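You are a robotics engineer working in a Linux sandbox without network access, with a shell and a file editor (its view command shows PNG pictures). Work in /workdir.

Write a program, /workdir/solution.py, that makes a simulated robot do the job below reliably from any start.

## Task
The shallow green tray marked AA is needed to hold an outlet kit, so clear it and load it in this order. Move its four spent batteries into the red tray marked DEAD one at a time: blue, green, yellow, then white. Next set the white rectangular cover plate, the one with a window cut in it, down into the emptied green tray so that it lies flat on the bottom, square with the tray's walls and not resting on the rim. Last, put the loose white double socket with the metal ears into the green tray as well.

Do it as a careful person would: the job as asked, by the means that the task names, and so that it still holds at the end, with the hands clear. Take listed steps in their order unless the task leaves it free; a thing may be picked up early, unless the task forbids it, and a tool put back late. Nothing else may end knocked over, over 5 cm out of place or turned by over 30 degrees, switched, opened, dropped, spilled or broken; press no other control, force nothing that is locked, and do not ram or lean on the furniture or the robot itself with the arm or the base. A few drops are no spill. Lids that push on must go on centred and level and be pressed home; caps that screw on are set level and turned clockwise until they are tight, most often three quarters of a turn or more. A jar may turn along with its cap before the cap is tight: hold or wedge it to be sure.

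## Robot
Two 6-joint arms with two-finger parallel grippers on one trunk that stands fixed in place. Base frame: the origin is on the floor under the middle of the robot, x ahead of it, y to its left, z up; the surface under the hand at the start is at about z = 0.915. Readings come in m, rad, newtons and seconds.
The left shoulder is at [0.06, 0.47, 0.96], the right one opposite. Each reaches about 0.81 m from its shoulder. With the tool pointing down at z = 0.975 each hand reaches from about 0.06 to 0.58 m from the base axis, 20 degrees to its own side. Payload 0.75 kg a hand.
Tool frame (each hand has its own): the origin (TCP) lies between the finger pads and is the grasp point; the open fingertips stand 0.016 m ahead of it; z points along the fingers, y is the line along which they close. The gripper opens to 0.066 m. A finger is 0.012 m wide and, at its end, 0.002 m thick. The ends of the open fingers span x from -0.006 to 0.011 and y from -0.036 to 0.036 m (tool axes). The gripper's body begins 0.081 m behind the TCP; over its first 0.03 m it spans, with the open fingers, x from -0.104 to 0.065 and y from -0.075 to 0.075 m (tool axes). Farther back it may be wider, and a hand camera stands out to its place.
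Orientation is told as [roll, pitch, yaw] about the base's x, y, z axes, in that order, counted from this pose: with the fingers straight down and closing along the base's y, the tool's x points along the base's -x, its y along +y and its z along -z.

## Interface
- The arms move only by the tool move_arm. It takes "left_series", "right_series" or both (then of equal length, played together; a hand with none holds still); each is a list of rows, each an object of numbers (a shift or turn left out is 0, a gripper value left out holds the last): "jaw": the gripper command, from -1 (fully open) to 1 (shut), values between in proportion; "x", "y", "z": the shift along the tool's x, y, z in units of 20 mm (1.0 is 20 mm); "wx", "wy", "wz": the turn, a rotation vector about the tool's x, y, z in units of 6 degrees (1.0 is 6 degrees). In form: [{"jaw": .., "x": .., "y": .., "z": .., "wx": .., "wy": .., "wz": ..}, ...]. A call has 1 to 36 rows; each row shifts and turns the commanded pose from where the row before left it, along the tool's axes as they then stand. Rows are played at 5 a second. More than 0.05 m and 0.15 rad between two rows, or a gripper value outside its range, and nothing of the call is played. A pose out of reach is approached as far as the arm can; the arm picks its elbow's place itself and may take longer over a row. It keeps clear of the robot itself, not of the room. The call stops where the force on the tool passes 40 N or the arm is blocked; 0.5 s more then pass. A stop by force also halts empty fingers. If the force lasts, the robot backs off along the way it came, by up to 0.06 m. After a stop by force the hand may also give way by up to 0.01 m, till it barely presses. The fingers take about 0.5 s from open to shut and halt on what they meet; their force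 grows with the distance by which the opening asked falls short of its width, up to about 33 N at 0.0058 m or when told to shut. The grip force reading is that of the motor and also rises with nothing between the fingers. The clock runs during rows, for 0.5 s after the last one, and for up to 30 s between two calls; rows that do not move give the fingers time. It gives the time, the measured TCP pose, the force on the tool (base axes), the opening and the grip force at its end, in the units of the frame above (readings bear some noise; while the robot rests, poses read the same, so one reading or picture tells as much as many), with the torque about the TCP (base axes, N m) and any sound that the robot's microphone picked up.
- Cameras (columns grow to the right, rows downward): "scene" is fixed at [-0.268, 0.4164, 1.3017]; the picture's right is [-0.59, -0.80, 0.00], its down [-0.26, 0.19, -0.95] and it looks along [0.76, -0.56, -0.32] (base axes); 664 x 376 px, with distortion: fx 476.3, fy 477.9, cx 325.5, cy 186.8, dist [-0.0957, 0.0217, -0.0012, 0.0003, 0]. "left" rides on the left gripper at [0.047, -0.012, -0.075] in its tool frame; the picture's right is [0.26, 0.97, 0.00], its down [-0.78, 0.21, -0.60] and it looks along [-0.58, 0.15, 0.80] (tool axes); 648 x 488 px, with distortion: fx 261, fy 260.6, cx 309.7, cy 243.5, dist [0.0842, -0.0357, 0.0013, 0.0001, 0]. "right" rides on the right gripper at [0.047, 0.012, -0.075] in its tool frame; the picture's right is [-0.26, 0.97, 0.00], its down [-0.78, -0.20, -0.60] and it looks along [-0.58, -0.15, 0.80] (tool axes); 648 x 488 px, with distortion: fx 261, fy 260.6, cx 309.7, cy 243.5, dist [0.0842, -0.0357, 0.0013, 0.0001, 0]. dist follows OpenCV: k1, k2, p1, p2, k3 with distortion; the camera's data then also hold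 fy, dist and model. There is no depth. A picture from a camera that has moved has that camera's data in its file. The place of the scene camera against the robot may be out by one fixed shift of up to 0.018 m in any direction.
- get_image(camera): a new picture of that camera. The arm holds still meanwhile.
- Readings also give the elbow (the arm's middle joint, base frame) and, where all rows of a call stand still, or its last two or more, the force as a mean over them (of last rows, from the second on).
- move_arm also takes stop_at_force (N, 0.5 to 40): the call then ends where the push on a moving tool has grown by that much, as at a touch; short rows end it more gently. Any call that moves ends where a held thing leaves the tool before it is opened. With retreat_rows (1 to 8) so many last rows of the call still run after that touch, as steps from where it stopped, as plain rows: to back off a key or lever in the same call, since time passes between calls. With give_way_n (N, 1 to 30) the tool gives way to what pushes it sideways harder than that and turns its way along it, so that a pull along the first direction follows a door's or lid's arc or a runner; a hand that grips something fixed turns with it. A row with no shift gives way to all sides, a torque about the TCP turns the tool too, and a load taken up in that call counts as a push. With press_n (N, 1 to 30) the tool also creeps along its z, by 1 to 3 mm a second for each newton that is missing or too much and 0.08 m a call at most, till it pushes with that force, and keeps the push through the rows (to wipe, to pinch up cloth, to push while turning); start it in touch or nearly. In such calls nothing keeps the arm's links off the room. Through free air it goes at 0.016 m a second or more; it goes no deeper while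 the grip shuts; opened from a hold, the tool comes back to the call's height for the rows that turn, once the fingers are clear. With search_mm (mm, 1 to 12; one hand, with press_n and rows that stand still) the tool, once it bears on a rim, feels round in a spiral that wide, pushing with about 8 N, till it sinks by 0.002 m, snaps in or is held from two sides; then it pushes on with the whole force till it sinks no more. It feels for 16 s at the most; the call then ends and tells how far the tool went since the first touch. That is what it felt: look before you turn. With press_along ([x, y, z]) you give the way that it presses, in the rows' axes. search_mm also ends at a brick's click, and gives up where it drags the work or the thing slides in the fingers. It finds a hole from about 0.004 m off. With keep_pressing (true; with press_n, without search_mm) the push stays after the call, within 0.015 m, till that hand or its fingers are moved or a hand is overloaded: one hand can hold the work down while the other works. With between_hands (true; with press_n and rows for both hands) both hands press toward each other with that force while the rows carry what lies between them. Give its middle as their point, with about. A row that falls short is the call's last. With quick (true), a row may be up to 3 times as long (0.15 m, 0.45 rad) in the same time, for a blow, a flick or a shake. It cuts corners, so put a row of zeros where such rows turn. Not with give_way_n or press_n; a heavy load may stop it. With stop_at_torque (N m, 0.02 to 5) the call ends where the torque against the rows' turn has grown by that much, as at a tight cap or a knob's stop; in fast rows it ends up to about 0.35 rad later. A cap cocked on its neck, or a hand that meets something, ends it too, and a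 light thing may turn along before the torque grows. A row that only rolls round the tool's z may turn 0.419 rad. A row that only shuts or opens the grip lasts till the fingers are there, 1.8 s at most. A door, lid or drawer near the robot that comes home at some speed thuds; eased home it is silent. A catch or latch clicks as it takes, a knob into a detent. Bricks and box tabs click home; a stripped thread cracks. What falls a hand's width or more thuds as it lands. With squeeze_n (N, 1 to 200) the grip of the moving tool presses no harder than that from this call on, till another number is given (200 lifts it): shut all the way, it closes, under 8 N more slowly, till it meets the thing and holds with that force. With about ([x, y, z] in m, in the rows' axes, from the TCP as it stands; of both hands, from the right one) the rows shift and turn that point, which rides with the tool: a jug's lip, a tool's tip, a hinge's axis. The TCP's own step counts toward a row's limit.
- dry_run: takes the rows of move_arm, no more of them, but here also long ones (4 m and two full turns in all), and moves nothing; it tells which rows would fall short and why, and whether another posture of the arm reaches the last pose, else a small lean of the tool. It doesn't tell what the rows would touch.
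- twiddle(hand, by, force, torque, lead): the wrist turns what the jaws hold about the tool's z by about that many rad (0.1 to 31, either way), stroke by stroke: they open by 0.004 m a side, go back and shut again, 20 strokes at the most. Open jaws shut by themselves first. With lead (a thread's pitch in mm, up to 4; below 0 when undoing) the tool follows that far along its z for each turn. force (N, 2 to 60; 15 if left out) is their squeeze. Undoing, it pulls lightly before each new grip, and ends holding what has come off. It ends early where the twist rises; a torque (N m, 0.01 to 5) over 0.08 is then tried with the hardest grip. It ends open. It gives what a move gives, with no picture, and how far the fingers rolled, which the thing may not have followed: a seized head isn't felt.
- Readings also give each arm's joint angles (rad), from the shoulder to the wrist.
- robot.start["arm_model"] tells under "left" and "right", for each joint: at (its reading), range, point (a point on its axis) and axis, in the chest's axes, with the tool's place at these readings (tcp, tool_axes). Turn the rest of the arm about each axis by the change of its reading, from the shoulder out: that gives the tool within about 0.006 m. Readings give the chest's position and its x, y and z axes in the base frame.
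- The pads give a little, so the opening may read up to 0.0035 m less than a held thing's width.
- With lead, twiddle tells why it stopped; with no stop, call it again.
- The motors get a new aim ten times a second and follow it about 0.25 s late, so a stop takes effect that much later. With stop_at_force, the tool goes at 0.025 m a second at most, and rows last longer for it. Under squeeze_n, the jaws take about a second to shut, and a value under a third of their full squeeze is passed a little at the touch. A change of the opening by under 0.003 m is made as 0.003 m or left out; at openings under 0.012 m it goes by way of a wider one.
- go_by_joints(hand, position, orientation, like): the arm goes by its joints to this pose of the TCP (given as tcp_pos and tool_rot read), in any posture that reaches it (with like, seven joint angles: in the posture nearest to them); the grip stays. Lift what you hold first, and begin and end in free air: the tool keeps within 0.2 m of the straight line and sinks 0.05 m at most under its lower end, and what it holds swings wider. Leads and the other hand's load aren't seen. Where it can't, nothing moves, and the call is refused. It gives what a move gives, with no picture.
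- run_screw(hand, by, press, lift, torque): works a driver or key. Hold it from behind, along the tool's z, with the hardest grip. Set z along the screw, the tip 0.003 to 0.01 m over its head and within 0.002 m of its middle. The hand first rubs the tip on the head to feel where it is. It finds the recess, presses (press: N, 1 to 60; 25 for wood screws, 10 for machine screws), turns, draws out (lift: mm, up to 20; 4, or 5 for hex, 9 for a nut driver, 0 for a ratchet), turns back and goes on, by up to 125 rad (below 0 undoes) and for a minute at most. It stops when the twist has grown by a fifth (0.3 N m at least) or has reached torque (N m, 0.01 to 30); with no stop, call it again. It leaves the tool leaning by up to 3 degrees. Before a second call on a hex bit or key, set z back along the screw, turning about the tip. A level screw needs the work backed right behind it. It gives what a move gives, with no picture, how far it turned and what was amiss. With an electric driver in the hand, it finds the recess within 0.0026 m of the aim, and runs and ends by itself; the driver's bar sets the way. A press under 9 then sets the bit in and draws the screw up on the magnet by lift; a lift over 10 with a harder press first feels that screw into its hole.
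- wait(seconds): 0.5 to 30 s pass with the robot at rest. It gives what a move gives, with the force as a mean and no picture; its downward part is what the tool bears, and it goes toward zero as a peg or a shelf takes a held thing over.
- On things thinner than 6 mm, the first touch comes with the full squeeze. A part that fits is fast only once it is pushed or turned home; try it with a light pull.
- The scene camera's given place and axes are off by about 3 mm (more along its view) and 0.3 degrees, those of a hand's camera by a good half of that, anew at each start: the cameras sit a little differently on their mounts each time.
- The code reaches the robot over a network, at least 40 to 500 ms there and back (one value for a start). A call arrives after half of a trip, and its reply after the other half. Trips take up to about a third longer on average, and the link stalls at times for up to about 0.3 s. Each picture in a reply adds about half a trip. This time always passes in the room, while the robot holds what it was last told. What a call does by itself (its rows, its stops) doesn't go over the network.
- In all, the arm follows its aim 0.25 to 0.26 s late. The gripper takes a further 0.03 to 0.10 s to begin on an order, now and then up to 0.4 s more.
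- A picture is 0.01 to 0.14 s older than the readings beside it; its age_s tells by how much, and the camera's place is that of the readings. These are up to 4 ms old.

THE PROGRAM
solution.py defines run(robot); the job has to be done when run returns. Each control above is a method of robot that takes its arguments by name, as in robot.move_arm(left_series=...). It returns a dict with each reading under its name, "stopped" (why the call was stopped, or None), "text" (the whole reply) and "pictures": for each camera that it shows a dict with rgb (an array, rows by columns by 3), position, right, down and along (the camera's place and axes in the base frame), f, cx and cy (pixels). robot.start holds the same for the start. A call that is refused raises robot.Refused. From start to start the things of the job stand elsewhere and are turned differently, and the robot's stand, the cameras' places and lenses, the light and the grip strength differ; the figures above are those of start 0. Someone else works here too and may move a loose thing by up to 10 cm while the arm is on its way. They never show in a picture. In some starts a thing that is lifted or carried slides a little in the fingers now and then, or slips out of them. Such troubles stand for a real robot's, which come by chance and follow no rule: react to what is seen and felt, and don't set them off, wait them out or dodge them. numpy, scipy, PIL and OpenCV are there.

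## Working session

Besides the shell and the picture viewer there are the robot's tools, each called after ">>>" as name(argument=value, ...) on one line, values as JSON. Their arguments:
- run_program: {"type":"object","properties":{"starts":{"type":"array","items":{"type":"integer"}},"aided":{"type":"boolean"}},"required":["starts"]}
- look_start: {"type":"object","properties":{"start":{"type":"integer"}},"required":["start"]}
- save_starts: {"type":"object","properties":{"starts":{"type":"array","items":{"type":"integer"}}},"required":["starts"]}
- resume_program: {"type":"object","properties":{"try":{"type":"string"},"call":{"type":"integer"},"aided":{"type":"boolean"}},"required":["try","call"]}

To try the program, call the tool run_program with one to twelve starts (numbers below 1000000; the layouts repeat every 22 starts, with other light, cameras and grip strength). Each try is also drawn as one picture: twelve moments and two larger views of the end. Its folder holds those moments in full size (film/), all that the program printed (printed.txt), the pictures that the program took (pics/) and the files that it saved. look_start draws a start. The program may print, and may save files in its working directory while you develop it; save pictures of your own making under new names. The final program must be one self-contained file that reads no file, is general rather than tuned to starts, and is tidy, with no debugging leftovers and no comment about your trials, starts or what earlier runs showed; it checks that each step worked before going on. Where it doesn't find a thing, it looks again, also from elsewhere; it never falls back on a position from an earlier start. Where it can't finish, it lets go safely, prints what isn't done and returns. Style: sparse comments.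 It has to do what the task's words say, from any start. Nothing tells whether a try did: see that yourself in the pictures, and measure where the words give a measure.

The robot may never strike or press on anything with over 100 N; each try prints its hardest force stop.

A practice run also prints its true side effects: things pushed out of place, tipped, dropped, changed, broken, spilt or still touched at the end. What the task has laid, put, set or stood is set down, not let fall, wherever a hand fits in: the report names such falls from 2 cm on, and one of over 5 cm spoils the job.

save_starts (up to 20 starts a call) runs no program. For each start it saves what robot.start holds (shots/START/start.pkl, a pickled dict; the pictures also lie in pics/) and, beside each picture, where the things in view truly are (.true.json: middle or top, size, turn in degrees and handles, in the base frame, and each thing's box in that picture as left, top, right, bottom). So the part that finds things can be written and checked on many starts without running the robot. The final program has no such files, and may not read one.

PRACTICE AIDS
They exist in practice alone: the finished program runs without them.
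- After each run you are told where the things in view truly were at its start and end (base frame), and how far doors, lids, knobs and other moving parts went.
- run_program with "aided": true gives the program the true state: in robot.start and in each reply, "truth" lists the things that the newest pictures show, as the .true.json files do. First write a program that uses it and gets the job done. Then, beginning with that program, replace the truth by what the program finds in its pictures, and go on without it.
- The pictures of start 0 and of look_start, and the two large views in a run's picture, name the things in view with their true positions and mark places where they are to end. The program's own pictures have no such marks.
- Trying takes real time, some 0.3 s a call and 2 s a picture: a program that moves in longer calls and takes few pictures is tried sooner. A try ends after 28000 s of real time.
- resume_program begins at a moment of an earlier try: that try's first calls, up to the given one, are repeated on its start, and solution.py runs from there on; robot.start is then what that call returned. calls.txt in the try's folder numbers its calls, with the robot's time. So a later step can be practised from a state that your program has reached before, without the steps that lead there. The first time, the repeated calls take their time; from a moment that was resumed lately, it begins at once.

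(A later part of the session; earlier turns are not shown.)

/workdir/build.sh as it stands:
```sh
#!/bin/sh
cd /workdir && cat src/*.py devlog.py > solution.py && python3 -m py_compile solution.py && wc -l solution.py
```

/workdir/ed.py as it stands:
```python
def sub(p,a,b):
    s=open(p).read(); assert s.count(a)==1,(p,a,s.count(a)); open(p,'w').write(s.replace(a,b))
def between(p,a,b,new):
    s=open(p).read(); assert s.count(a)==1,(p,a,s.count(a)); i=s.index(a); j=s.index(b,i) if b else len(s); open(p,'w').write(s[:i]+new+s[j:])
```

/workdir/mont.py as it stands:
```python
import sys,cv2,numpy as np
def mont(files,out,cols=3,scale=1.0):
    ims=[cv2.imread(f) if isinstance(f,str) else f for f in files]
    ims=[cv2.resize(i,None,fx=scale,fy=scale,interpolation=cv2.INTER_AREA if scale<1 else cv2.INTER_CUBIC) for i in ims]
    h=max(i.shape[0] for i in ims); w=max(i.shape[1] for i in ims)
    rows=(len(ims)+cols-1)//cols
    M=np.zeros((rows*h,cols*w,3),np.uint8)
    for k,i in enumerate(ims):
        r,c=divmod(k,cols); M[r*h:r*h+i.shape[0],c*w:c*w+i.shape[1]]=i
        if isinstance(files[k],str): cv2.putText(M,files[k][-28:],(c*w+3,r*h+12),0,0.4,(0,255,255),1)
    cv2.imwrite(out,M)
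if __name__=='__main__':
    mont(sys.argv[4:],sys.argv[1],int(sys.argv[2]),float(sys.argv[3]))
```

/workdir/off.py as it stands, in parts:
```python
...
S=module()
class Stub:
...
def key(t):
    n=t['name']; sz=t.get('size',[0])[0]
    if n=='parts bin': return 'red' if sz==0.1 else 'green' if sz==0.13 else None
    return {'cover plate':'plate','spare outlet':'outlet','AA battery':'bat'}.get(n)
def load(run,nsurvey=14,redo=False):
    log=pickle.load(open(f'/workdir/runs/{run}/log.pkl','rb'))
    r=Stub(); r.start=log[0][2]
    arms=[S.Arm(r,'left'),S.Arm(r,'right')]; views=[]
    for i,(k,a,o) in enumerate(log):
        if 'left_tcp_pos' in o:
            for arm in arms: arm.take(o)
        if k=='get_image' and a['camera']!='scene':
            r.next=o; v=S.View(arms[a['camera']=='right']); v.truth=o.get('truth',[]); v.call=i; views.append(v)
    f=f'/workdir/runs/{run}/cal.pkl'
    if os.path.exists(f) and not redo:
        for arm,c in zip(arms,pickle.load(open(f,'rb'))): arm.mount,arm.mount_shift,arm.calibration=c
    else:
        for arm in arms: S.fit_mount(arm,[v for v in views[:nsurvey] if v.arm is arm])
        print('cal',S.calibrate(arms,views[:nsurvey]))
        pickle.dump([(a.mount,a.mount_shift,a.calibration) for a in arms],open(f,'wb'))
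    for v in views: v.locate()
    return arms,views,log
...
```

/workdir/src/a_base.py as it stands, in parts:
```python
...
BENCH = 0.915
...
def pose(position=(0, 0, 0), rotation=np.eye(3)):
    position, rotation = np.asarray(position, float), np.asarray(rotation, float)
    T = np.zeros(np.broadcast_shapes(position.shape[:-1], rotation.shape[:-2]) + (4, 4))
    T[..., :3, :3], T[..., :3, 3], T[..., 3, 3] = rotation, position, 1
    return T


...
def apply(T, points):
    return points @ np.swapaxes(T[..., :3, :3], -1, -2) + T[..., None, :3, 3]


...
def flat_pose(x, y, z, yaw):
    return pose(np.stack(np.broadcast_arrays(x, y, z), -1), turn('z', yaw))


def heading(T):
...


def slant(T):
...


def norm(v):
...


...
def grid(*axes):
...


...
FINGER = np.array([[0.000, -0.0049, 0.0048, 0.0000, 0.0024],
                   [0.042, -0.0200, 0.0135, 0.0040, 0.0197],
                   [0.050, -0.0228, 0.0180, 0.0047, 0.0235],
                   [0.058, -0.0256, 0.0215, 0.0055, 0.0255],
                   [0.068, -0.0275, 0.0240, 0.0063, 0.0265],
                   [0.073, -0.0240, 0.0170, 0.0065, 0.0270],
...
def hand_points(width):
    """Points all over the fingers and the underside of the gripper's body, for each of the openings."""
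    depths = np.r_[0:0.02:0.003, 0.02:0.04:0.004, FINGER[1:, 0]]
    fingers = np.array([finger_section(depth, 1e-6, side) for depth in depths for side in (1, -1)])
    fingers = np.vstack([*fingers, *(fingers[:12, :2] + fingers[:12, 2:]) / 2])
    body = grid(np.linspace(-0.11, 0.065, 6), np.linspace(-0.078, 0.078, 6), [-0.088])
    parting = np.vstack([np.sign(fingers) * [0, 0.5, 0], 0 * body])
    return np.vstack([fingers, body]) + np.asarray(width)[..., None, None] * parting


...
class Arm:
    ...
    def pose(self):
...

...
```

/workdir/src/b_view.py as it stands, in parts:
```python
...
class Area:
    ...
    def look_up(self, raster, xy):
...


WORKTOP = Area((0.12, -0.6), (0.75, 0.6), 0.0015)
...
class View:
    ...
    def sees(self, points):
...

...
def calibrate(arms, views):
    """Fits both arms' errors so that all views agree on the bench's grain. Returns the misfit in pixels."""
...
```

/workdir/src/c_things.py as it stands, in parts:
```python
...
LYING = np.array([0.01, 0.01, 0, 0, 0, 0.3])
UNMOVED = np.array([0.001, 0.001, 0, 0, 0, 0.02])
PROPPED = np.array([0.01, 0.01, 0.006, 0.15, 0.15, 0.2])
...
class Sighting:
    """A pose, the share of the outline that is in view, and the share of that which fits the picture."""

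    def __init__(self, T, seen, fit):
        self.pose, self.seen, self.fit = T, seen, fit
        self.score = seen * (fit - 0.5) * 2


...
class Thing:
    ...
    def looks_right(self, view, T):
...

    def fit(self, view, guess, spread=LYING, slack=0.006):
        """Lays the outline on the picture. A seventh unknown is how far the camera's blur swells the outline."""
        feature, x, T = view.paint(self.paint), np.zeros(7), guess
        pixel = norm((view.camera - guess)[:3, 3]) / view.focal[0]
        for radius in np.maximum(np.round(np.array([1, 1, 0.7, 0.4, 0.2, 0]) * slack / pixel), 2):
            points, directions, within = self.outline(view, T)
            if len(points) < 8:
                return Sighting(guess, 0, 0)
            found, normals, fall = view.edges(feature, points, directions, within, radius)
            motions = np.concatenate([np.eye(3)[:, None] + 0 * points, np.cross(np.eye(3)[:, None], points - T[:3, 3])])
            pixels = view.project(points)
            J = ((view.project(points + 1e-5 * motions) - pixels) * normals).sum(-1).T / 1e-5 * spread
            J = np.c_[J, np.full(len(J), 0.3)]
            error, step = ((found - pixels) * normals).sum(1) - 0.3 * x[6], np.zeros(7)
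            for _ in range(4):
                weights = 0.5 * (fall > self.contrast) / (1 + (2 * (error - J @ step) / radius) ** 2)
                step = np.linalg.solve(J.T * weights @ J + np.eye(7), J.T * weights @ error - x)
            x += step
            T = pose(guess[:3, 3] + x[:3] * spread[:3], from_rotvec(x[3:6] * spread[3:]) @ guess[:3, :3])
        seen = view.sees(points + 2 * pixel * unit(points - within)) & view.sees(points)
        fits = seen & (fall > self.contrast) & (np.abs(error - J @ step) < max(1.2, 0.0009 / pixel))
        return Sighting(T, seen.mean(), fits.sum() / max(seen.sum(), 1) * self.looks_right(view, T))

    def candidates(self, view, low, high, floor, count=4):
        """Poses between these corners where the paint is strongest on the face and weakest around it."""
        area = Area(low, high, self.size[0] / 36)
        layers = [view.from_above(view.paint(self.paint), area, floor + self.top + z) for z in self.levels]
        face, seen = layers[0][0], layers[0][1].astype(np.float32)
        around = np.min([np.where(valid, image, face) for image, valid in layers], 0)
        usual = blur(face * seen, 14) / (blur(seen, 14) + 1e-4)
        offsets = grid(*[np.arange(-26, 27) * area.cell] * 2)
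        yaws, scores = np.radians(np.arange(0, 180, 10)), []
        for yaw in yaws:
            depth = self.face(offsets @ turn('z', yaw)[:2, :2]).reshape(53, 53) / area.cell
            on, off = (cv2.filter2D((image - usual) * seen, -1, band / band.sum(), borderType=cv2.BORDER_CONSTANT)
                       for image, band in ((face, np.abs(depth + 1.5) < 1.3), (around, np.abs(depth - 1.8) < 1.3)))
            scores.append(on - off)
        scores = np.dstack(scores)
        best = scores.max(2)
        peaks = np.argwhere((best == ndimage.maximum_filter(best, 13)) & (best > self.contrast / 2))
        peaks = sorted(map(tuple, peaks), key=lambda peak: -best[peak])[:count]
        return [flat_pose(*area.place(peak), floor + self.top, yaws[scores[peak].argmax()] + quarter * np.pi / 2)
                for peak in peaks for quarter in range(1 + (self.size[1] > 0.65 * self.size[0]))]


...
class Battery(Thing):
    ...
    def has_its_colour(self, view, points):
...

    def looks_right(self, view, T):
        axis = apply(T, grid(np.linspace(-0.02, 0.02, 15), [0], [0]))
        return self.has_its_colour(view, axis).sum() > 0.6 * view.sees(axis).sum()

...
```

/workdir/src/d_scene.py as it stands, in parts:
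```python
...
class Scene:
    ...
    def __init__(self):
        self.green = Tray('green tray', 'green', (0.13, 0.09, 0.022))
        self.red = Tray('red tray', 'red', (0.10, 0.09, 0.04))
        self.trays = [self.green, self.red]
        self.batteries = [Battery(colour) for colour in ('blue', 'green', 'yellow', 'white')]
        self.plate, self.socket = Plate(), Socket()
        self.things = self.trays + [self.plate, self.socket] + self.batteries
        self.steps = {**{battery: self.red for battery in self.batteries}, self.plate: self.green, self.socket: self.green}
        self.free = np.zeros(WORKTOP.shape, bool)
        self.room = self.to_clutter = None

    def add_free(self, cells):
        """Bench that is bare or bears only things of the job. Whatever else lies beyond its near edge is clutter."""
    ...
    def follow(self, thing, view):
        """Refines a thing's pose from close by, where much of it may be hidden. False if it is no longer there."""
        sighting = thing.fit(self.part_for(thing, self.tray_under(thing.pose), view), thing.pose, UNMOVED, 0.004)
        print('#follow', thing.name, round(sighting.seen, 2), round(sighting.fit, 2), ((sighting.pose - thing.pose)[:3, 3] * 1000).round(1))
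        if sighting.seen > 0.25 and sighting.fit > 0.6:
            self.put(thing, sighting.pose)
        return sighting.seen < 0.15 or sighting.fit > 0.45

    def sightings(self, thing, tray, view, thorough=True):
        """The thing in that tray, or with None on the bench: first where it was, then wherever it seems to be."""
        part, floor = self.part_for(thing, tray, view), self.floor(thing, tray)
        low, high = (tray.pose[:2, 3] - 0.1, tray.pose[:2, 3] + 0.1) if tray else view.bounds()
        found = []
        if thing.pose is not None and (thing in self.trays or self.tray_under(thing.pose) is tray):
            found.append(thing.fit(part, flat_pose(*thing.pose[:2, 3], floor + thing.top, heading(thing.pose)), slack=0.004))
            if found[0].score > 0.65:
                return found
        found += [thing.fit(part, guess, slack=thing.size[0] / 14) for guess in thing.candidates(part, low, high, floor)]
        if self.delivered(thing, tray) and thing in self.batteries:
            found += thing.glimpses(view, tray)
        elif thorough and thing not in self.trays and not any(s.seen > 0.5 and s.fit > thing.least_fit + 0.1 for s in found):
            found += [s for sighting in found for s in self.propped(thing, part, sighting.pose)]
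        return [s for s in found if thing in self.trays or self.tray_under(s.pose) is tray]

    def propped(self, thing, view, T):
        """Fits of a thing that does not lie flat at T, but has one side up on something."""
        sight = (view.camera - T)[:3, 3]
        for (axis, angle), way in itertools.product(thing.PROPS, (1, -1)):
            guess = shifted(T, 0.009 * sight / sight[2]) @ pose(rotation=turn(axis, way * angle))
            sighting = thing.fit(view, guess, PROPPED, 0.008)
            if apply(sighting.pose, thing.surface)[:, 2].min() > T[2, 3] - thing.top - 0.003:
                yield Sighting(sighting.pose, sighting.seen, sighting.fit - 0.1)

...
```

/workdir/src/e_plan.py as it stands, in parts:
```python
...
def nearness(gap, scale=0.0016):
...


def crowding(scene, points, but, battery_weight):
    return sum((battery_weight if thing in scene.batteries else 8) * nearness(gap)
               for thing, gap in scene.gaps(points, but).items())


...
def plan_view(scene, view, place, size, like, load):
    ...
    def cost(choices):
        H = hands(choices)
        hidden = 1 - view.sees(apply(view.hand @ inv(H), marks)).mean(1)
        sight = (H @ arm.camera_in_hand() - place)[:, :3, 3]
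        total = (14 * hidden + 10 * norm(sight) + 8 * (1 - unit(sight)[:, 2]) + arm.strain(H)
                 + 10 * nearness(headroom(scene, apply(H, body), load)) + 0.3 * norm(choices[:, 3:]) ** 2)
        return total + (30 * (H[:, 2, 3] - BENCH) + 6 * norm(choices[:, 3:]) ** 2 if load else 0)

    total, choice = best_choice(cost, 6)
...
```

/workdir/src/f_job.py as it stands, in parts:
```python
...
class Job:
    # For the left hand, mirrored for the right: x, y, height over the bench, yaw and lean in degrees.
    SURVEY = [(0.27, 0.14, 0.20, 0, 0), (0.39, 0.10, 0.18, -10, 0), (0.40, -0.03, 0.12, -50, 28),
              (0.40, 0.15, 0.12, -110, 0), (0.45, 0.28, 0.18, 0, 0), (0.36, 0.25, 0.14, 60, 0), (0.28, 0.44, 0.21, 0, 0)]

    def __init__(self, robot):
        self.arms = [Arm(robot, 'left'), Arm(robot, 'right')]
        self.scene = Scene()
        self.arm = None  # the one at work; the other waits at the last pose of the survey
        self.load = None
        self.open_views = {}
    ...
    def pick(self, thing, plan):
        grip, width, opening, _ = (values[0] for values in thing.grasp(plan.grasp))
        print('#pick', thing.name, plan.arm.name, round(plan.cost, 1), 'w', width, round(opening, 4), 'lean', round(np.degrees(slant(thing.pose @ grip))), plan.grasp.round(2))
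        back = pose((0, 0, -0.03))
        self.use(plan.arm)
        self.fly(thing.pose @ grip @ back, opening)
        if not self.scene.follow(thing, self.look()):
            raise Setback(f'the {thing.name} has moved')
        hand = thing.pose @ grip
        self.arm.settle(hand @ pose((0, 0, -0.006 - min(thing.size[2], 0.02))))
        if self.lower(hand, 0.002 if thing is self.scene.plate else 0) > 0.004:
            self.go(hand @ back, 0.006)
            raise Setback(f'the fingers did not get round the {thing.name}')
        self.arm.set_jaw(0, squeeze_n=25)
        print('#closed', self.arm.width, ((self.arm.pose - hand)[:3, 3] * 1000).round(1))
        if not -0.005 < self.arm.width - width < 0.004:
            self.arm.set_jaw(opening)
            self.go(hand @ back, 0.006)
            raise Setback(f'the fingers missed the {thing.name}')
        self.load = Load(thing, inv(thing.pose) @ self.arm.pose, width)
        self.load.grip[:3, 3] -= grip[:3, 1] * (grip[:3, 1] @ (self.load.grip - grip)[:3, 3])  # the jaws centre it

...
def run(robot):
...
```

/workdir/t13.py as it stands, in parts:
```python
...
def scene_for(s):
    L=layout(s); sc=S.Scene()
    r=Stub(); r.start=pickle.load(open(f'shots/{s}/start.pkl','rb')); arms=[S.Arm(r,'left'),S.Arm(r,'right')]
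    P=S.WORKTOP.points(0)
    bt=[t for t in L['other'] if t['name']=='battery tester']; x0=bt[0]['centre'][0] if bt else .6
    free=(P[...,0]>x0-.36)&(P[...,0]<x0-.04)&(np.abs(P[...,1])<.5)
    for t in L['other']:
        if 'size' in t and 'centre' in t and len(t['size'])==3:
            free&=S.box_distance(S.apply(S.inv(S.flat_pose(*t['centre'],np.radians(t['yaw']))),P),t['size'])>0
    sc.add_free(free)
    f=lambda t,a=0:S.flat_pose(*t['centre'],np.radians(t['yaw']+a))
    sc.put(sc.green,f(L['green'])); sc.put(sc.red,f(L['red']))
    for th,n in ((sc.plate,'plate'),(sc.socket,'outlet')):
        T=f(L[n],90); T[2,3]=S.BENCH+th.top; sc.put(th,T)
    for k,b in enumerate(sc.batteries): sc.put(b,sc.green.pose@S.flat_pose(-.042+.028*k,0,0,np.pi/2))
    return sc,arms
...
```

View /workdir/v/a.png

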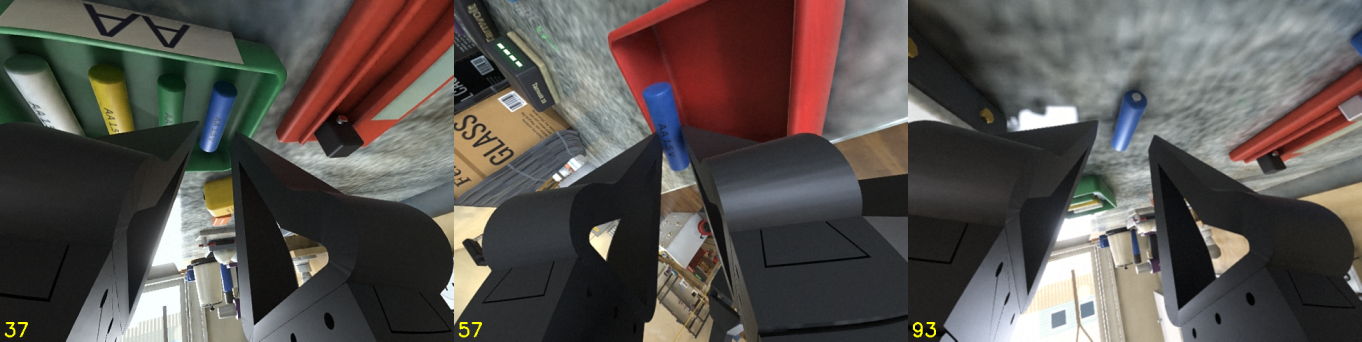

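```bash
cd /workdir && export OMP_NUM_THREADS=1 && cat > t19.py <<'E'
from off import *
np.set_printoptions(precision=1,suppress=True,linewidth=160)
r=sys.argv[1]; N=int(sys.argv[2]) if len(sys.argv)>2 else 14
arms,views,log=load(r,N)
job=views[N:N+44:2]
before=[v.hand.copy() for v in job]; c0=[a.calibration.copy() for a in arms]
print(r,'misfit',S.calibrate(arms,views[:N]+job))
E=np.array([(b-v.hand)[:3,3]*1e3 for b,v in zip(before,job)])
print(' z err',E[:,2]); print(' xy   ',S.norm(E[:,:2]-E[:,:2].mean(0))); print(' lean ',np.array([np.degrees(S.slant(v.hand)) for v in job]).round())
E
(python3 t19.py 011_start21; python3 t19.py 011_start9 )> v/a.txt & (python3 t19.py 011_start6;  python3 t19.py 011_start2) > v/b.txt; wait; cat v/a.txt v/b.txt
cat > mv.py <<'E'
import pickle,numpy as np,sys
from off import key
for r in sys.argv[1:]:
    log=pickle.load(open(f'runs/{r}/log.pkl','rb')); last={}; out=[]
    for i,(k,a,o) in enumerate(log):
        if k!='get_image': continue
        for t in o.get('truth',[]):
            n=key(t)
            if n in('red','green'):
                c=np.array(t['centre'])
                if n in last and np.linalg.norm(c-last[n][1])>.0018: out.append(f'{n} {last[n][0]}-{i} {np.linalg.norm(c-last[n][1])*1e3:.0f}mm')
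                last[n]=(i,c)
    print(r,'; '.join(out))
E
python3 mv.py 011_start{1,2,3,6,7,9}
```

```text
011_start21 misfit 0.35823360005007554
 z err [-2.2 -1.5 -1.1 -1.9 -2.3  3.3  3.2  3.3  3.3  3.3  3.3  3.3  3.4  3.4  3.4]
 xy    [0.5 0.8 0.5 0.5 0.6 0.2 0.2 0.2 0.3 0.2 0.2 0.3 0.3 0.3 0.2]
 lean  [20. 39. 47. 36. 20. 34. 34. 34. 34. 34. 35. 34. 34. 36. 33.]
cal 0.1644762126978461
011_start9 misfit 0.1858238451502221
 z err [1.4 1.  1.3 1.5 1.3 1.3 0.9 1.3 1.4 1.4 1.6 1.  1.4 1.3 1.5]
 xy    [0.1 0.2 0.3 0.  0.3 0.4 0.4 0.4 0.1 0.3 0.9 0.1 0.1 0.4 0.1]
 lean  [24. 29. 31.  5. 24. 51. 20. 55. 15. 30. 53. 16. 18.  9.  8.]
cal 0.21388141430037813
011_start6 misfit 0.26314326595976656
 z err [1.3 1.4 1.4 1.3 1.4 1.3 1.4 1.4 1.3 1.4 0.1 0.1 1.2 1.2 1.2 1.1 1.4 1.3]
 xy    [0.1 0.9 0.8 0.2 1.  0.2 0.7 0.9 0.4 1.  1.3 0.8 0.7 0.3 1.  1.  0.4 0.2]
 lean  [16. 11. 11.  5. 16. 52.  5. 14. 11.  8. 11.  6. 15. 17. 27. 25.  5. 24.]
cal 0.18290871512687576
011_start2 misfit 0.20204462118417296
 z err [-0.6 -0.6 -0.6 -0.6 -0.6 -0.5 -0.6 -0.6 -0.5 -0.6 -0.3 -0.7 -0.6 -0.6 -0.5]
 xy    [0.1 0.1 0.  0.  0.1 0.1 0.1 0.1 0.1 0.  0.2 0.2 0.1 0.2 0.1]
 lean  [12. 11. 13.  5.  6. 54.  9. 51.  9. 10. 67. 36. 11. 11. 13.]
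011_start1 
011_start2 
011_start3 green 64-72 4mm; green 86-95 4mm; green 114-125 3mm
011_start6 green 82-91 6mm; red 93-101 2mm
011_start7 
011_start9 green 36-44 2mm; green 58-68 4mm; green 87-96 4mm
```

```bash
cd /workdir && export OMP_NUM_THREADS=1 && python3 - <<'E'
from ed import *
sub('src/a_base.py',"depths = np.r_[0:0.02:0.003, 0.02:0.04:0.004, FINGER[1:, 0]]","depths = np.r_[0:0.073:0.003, 0.08, 0.09]")
p='src/c_things.py'
sub(p,'''        axis = apply(T, grid(np.linspace(-0.02, 0.02, 15), [0], [0]))
        return self.has_its_colour(view, axis).sum() > 0.6 * view.sees(axis).sum()''','''        core = apply(T, grid(np.linspace(-0.02, 0.02, 15), [-0.004, -0.002, 0, 0.002, 0.004], [0]))
        return self.has_its_colour(view, core).sum() > 0.5 * view.sees(core).sum()''')
sub(p,"fits.sum() / max(seen.sum(), 1) * self.looks_right(view, T))","fits.sum() / max(seen.sum(), 1))")
sub(p,'''    def candidates(self''','''    def recognise(self, view, guess, spread=LYING, slack=0.004):
        sighting = self.fit(view, guess, spread, slack)
        return sighting if sighting.seen and self.looks_right(view, sighting.pose) else Sighting(sighting.pose, 0, 0)

    def candidates(self''')
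sub(p,"def fit(self, view, guess, spread=LYING, slack=0.006):","def fit(self, view, guess, spread=LYING, slack=0.004):")
p='src/d_scene.py'
sub(p,"thing.fit(part, flat_pose(*thing.pose[:2, 3], floor + thing.top, heading(thing.pose)), slack=0.004)","thing.recognise(part, flat_pose(*thing.pose[:2, 3], floor + thing.top, heading(thing.pose)))")
sub(p,"thing.fit(part, guess, slack","thing.recognise(part, guess, slack")
sub(p,"thing.fit(view, guess, PROPPED","thing.recognise(view, guess, PROPPED")
sub(p,"thing.pose, UNMOVED, 0.004)","thing.pose, UNMOVED)")
sub(p,'''        return sighting.seen < 0.15 or sighting.fit > 0.45
''','''        if sighting.seen < 0.15 or sighting.fit > 0.45:
            return True
        false_alarm = norm(thing.pose[:3, 3] - self.missed_at) < 0.005  # it has been found just here since
        self.missed_at = thing.pose[:3, 3]
        return false_alarm
''')
sub(p,'''        self.room = self.to_clutter = None
''','''        self.room = self.to_clutter = None
        self.missed_at = np.zeros(3)
''')
p='src/e_plan.py'
sub(p,"else 8) * nearness(gap)\n","else 8) * (nearness(gap) + 2 * (gap < 0))\n")
sub(p,'''        return total + (30 * (H[:, 2, 3] - BENCH) + 6 * norm(choices[:, 3:]) ** 2 if load else 0)
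''','''        if load:  # low, level and well over the bench
            total += (30 * (H[:, 2, 3] - BENCH) + 6 * norm(choices[:, 3:]) ** 2
                      + 25 * nearness(WORKTOP.look_up(scene.room, H[:, :2, 3]), 0.025))
        return total
''')
p='src/f_job.py'
sub(p,"else 0) > 0.004:","else 0) > max(0.6 * thing.size[2], 0.007):")
between(p,"    SURVEY = [","    def __init__",'''    SURVEY = [(0.27, 0.14, 0.20, 0, 0), (0.39, 0.10, 0.18, -10, 0), (0.41, -0.11, 0.10, 20, 42),
              (0.40, -0.03, 0.08, -50, 28), (0.40, 0.15, 0.075, -110, 0), (0.45, 0.28, 0.18, 0, 0),
              (0.37, 0.25, 0.08, 60, 0), (0.28, 0.44, 0.21, 0, 0)]

''')
sub('off.py','nsurvey=14','nsurvey=None'); sub('off.py',"    r=Stub();","    nsurvey=nsurvey or (14 if int(run[:3])<12 else 16)\n    r=Stub();")
E
(python3 t13.py 21 10 11 12 > v/a.txt & python3 t13.py 13 14 15 16 > v/b.txt; wait); cat v/a.txt v/b.txt | cut -c1-75
```

```text
21 blue b r RELAY c5.8 w48+8 lean 0/1 gaps 3.8 30.0 30 at [-173.  -41.] -13
21 blue b l tray  c0.7 w14+17 lean 4/16 gaps 9.2 7.2 30 at [-23.  -9.] 89 f
21 green  r RELAY c4.8 w14+10 lean 5/2 gaps 4.5 30.0 30 at [-173.  -34.] 37
21 green  l tray  c0.7 w14+18 lean 3/15 gaps 9.4 7.2 17 at [22.  7.] 91 fal
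21 yellow r RELAY c6.9 w14+10 lean 5/3 gaps 4.5 30.0 30 at [-169.  -50.] 42
21 yellow l tray  c2.8 w14+17 lean 6/1 gaps 8.7 10.7 3 at [-0. -6.] 90 fall
21 white  r RELAY c13.8 w48+8 lean 0/0 gaps 3.8 30.0 30 at [-175.  -54.] -1
21 white  l tray  c5.2 w48+16 lean 11/10 gaps 7.9 4.9 2 at [ 2. 29.] -180 f
21 cover  r tray  c2.4 w18+18 lean 0/11 gaps 9.0 3.9 30 at [ 0. -2.] 0 fall
21 socket r tray  c0.7 w34+18 lean 8/8 gaps 7.9 8.4 30 at [ 0. -0.] -13 fal
10 blue b l tray  c2.5 w48+8 lean 6/0 gaps 3.7 4.3 30 at [ 0. 25.] 0 fall 0
10 green  l tray  c2.5 w14+11 lean 10/13 gaps 4.9 7.6 14 at [ -8. -16.] 179
10 yellow l tray  c4.2 w48+7 lean 17/0 gaps 3.5 4.7 5 at [0. 7.] 0 fall 1 3
10 white  l tray  c7.0 w48+6 lean 23/13 gaps 3.1 3.9 2 at [  2. -29.] 0 fal
10 cover  r RELAY c6.8 w18+18 lean 1/1 gaps 9.0 30.0 30 at [  12. -128.] -2
10 cover  l tray  c3.0 w18+18 lean 16/20 gaps 8.7 3.9 30 at [ 0. -2.] 180 f
10 socket l tray  c0.8 w34+18 lean 15/15 gaps 8.0 8.3 30 at [-0.  0.] -169 
11 blue b r tray  c4.6 w14+5 lean 10/29 gaps 3.0 7.4 30 at [27.  8.] -83 fa
11 green  r tray  c2.6 w14+10 lean 19/19 gaps 4.5 6.7 12 at [-15. -15.] -7 
11 yellow r tray  c2.9 w14+12 lean 14/20 gaps 4.0 7.5 6 at [-14.  17.] 5 fa
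11 white  r tray  c8.2 w14+9 lean 25/22 gaps 4.0 10.0 2 at [-11.   5.] 5 fa
11 cover  r tray  c2.5 w18+18 lean 0/11 gaps 9.0 3.9 30 at [ 0. -2.] 180 fa
11 socket r tray  c0.5 w34+18 lean 6/6 gaps 7.9 8.4 30 at [ 0. -0.] 13 fall
12 blue b l tray  c4.9 w14+5 lean 17/16 gaps 2.9 7.3 30 at [-9. 16.] -175 f
12 green  l tray  c2.4 w14+10 lean 16/20 gaps 4.6 7.2 7 at [ -0. -18.] 175 
12 yellow l tray  c5.1 w14+10 lean 19/15 gaps 4.5 9.2 3 at [12. -5.] -172 f
12 white  l tray  c6.9 w14+8 lean 23/16 gaps 4.0 4.9 2 at [26. 12.] -91 fal
12 cover  r tray  c2.2 w18+18 lean 3/9 gaps 9.0 3.3 30 at [-0. -3.] 0 fall 
12 socket l tray  c1.6 w34+18 lean 4/15 gaps 7.9 8.4 30 at [0. 0.] 167 fall
13 blue b l tray  c5.1 w48+7 lean 28/2 gaps 2.6 4.4 30 at [  1. -21.] 0 fal
13 green  l tray  c4.8 w14+12 lean 28/22 gaps 5.9 7.3 11 at [ 0. 19.] 174 f
13 yellow r tray  c7.5 w14+10 lean 11/33 gaps 4.6 6.7 3 at [-15.  -0.] 176 
13 white  r RELAY c11.3 w48+8 lean 0/0 gaps 3.7 30.0 30 at [-151.   35.] -1
13 white  l tray  c4.7 w48+18 lean 11/12 gaps 9.0 4.2 1 at [ 0. 30.] -1 fal
13 cover  r tray  c2.3 w18+18 lean 1/9 gaps 8.9 3.3 30 at [0. 3.] 0 fall 5 
13 socket r tray  c0.5 w34+18 lean 2/2 gaps 8.0 8.4 30 at [0. 0.] 168 fall 
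14 blue b r RELAY c8.5 w48+8 lean 6/19 gaps 3.7 14.2 30 at [-88.  77.] -15 
14 blue b l tray  c0.9 w14+17 lean 2/19 gaps 8.9 7.5 30 at [-24.   7.] 90 f
14 green  r tray  c7.1 w14+11 lean 12/44 gaps 5.2 5.1 5 at [  9. -24.] 9 fa
14 yellow l tray  c9.1 w14+8 lean 41/23 gaps 2.8 6.7 7 at [14. 18.] -9 fall
14 white  r tray  c12.3 w14+11 lean 23/40 gaps 3.8 3.4 1 at [-18. -26.] -7 
14 cover  r tray  c2.9 w18+18 lean 10/15 gaps 9.0 3.9 30 at [ 0. -2.] 180 f
14 socket r tray  c0.7 w34+18 lean 14/14 gaps 7.9 8.4 30 at [ 0. -0.] 13 fa
15 blue b r RELAY c6.8 w48+7 lean 18/1 gaps 3.5 30.0 30 at [-166.   60.] 16
15 blue b l tray  c1.1 w14+18 lean 9/19 gaps 9.3 7.6 30 at [-23.   6.] -95 
15 green  l tray  c5.6 w14+12 lean 35/26 gaps 5.4 7.3 17 at [21.  2.] -83 f
15 yellow l tray  c8.8 w14+11 lean 39/17 gaps 3.7 9.4 4 at [-4. -7.] -97 fa
15 white  r RELAY c11.4 w48+8 lean 0/3 gaps 3.8 30.0 30 at [-178.   50.] -1
15 white  l tray  c6.3 w14+10 lean 14/2 gaps 5.4 9.8 2 at [12. -6.] -99 fal
15 cover  r tray  c2.6 w18+18 lean 5/12 gaps 8.8 3.9 30 at [-0. -2.] 0 fall
15 socket r tray  c3.0 w34+15 lean 19/19 gaps 5.4 8.4 30 at [0. 0.] 168 fal
16 blue b l tray  c2.6 w48+8 lean 7/1 gaps 3.6 4.2 30 at [ -1. -25.] 180 fa
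16 green  l tray  c2.2 w14+11 lean 11/9 gaps 4.7 5.9 5 at [-21.  11.] -89 f
16 yellow l tray  c2.7 w14+12 lean 16/12 gaps 5.2 6.2 5 at [22. 11.] -89 fa
16 white  l tray  c6.8 w14+10 lean 23/5 gaps 4.5 5.7 3 at [ 1. 10.] -87 fal
16 cover  r RELAY c6.8 w18+18 lean 1/1 gaps 8.9 30.0 30 at [ -30. -138.] 16
16 cover  l tray  c3.0 w18+18 lean 17/19 gaps 9.0 3.3 30 at [ 0. -3.] 0 fal
16 socket l tray  c0.8 w34+18 lean 16/16 gaps 8.0 8.3 30 at [-0.  0.] 169 f
```

```bash
cd /workdir && ./build.sh
```

```text
1447 solution.py
```

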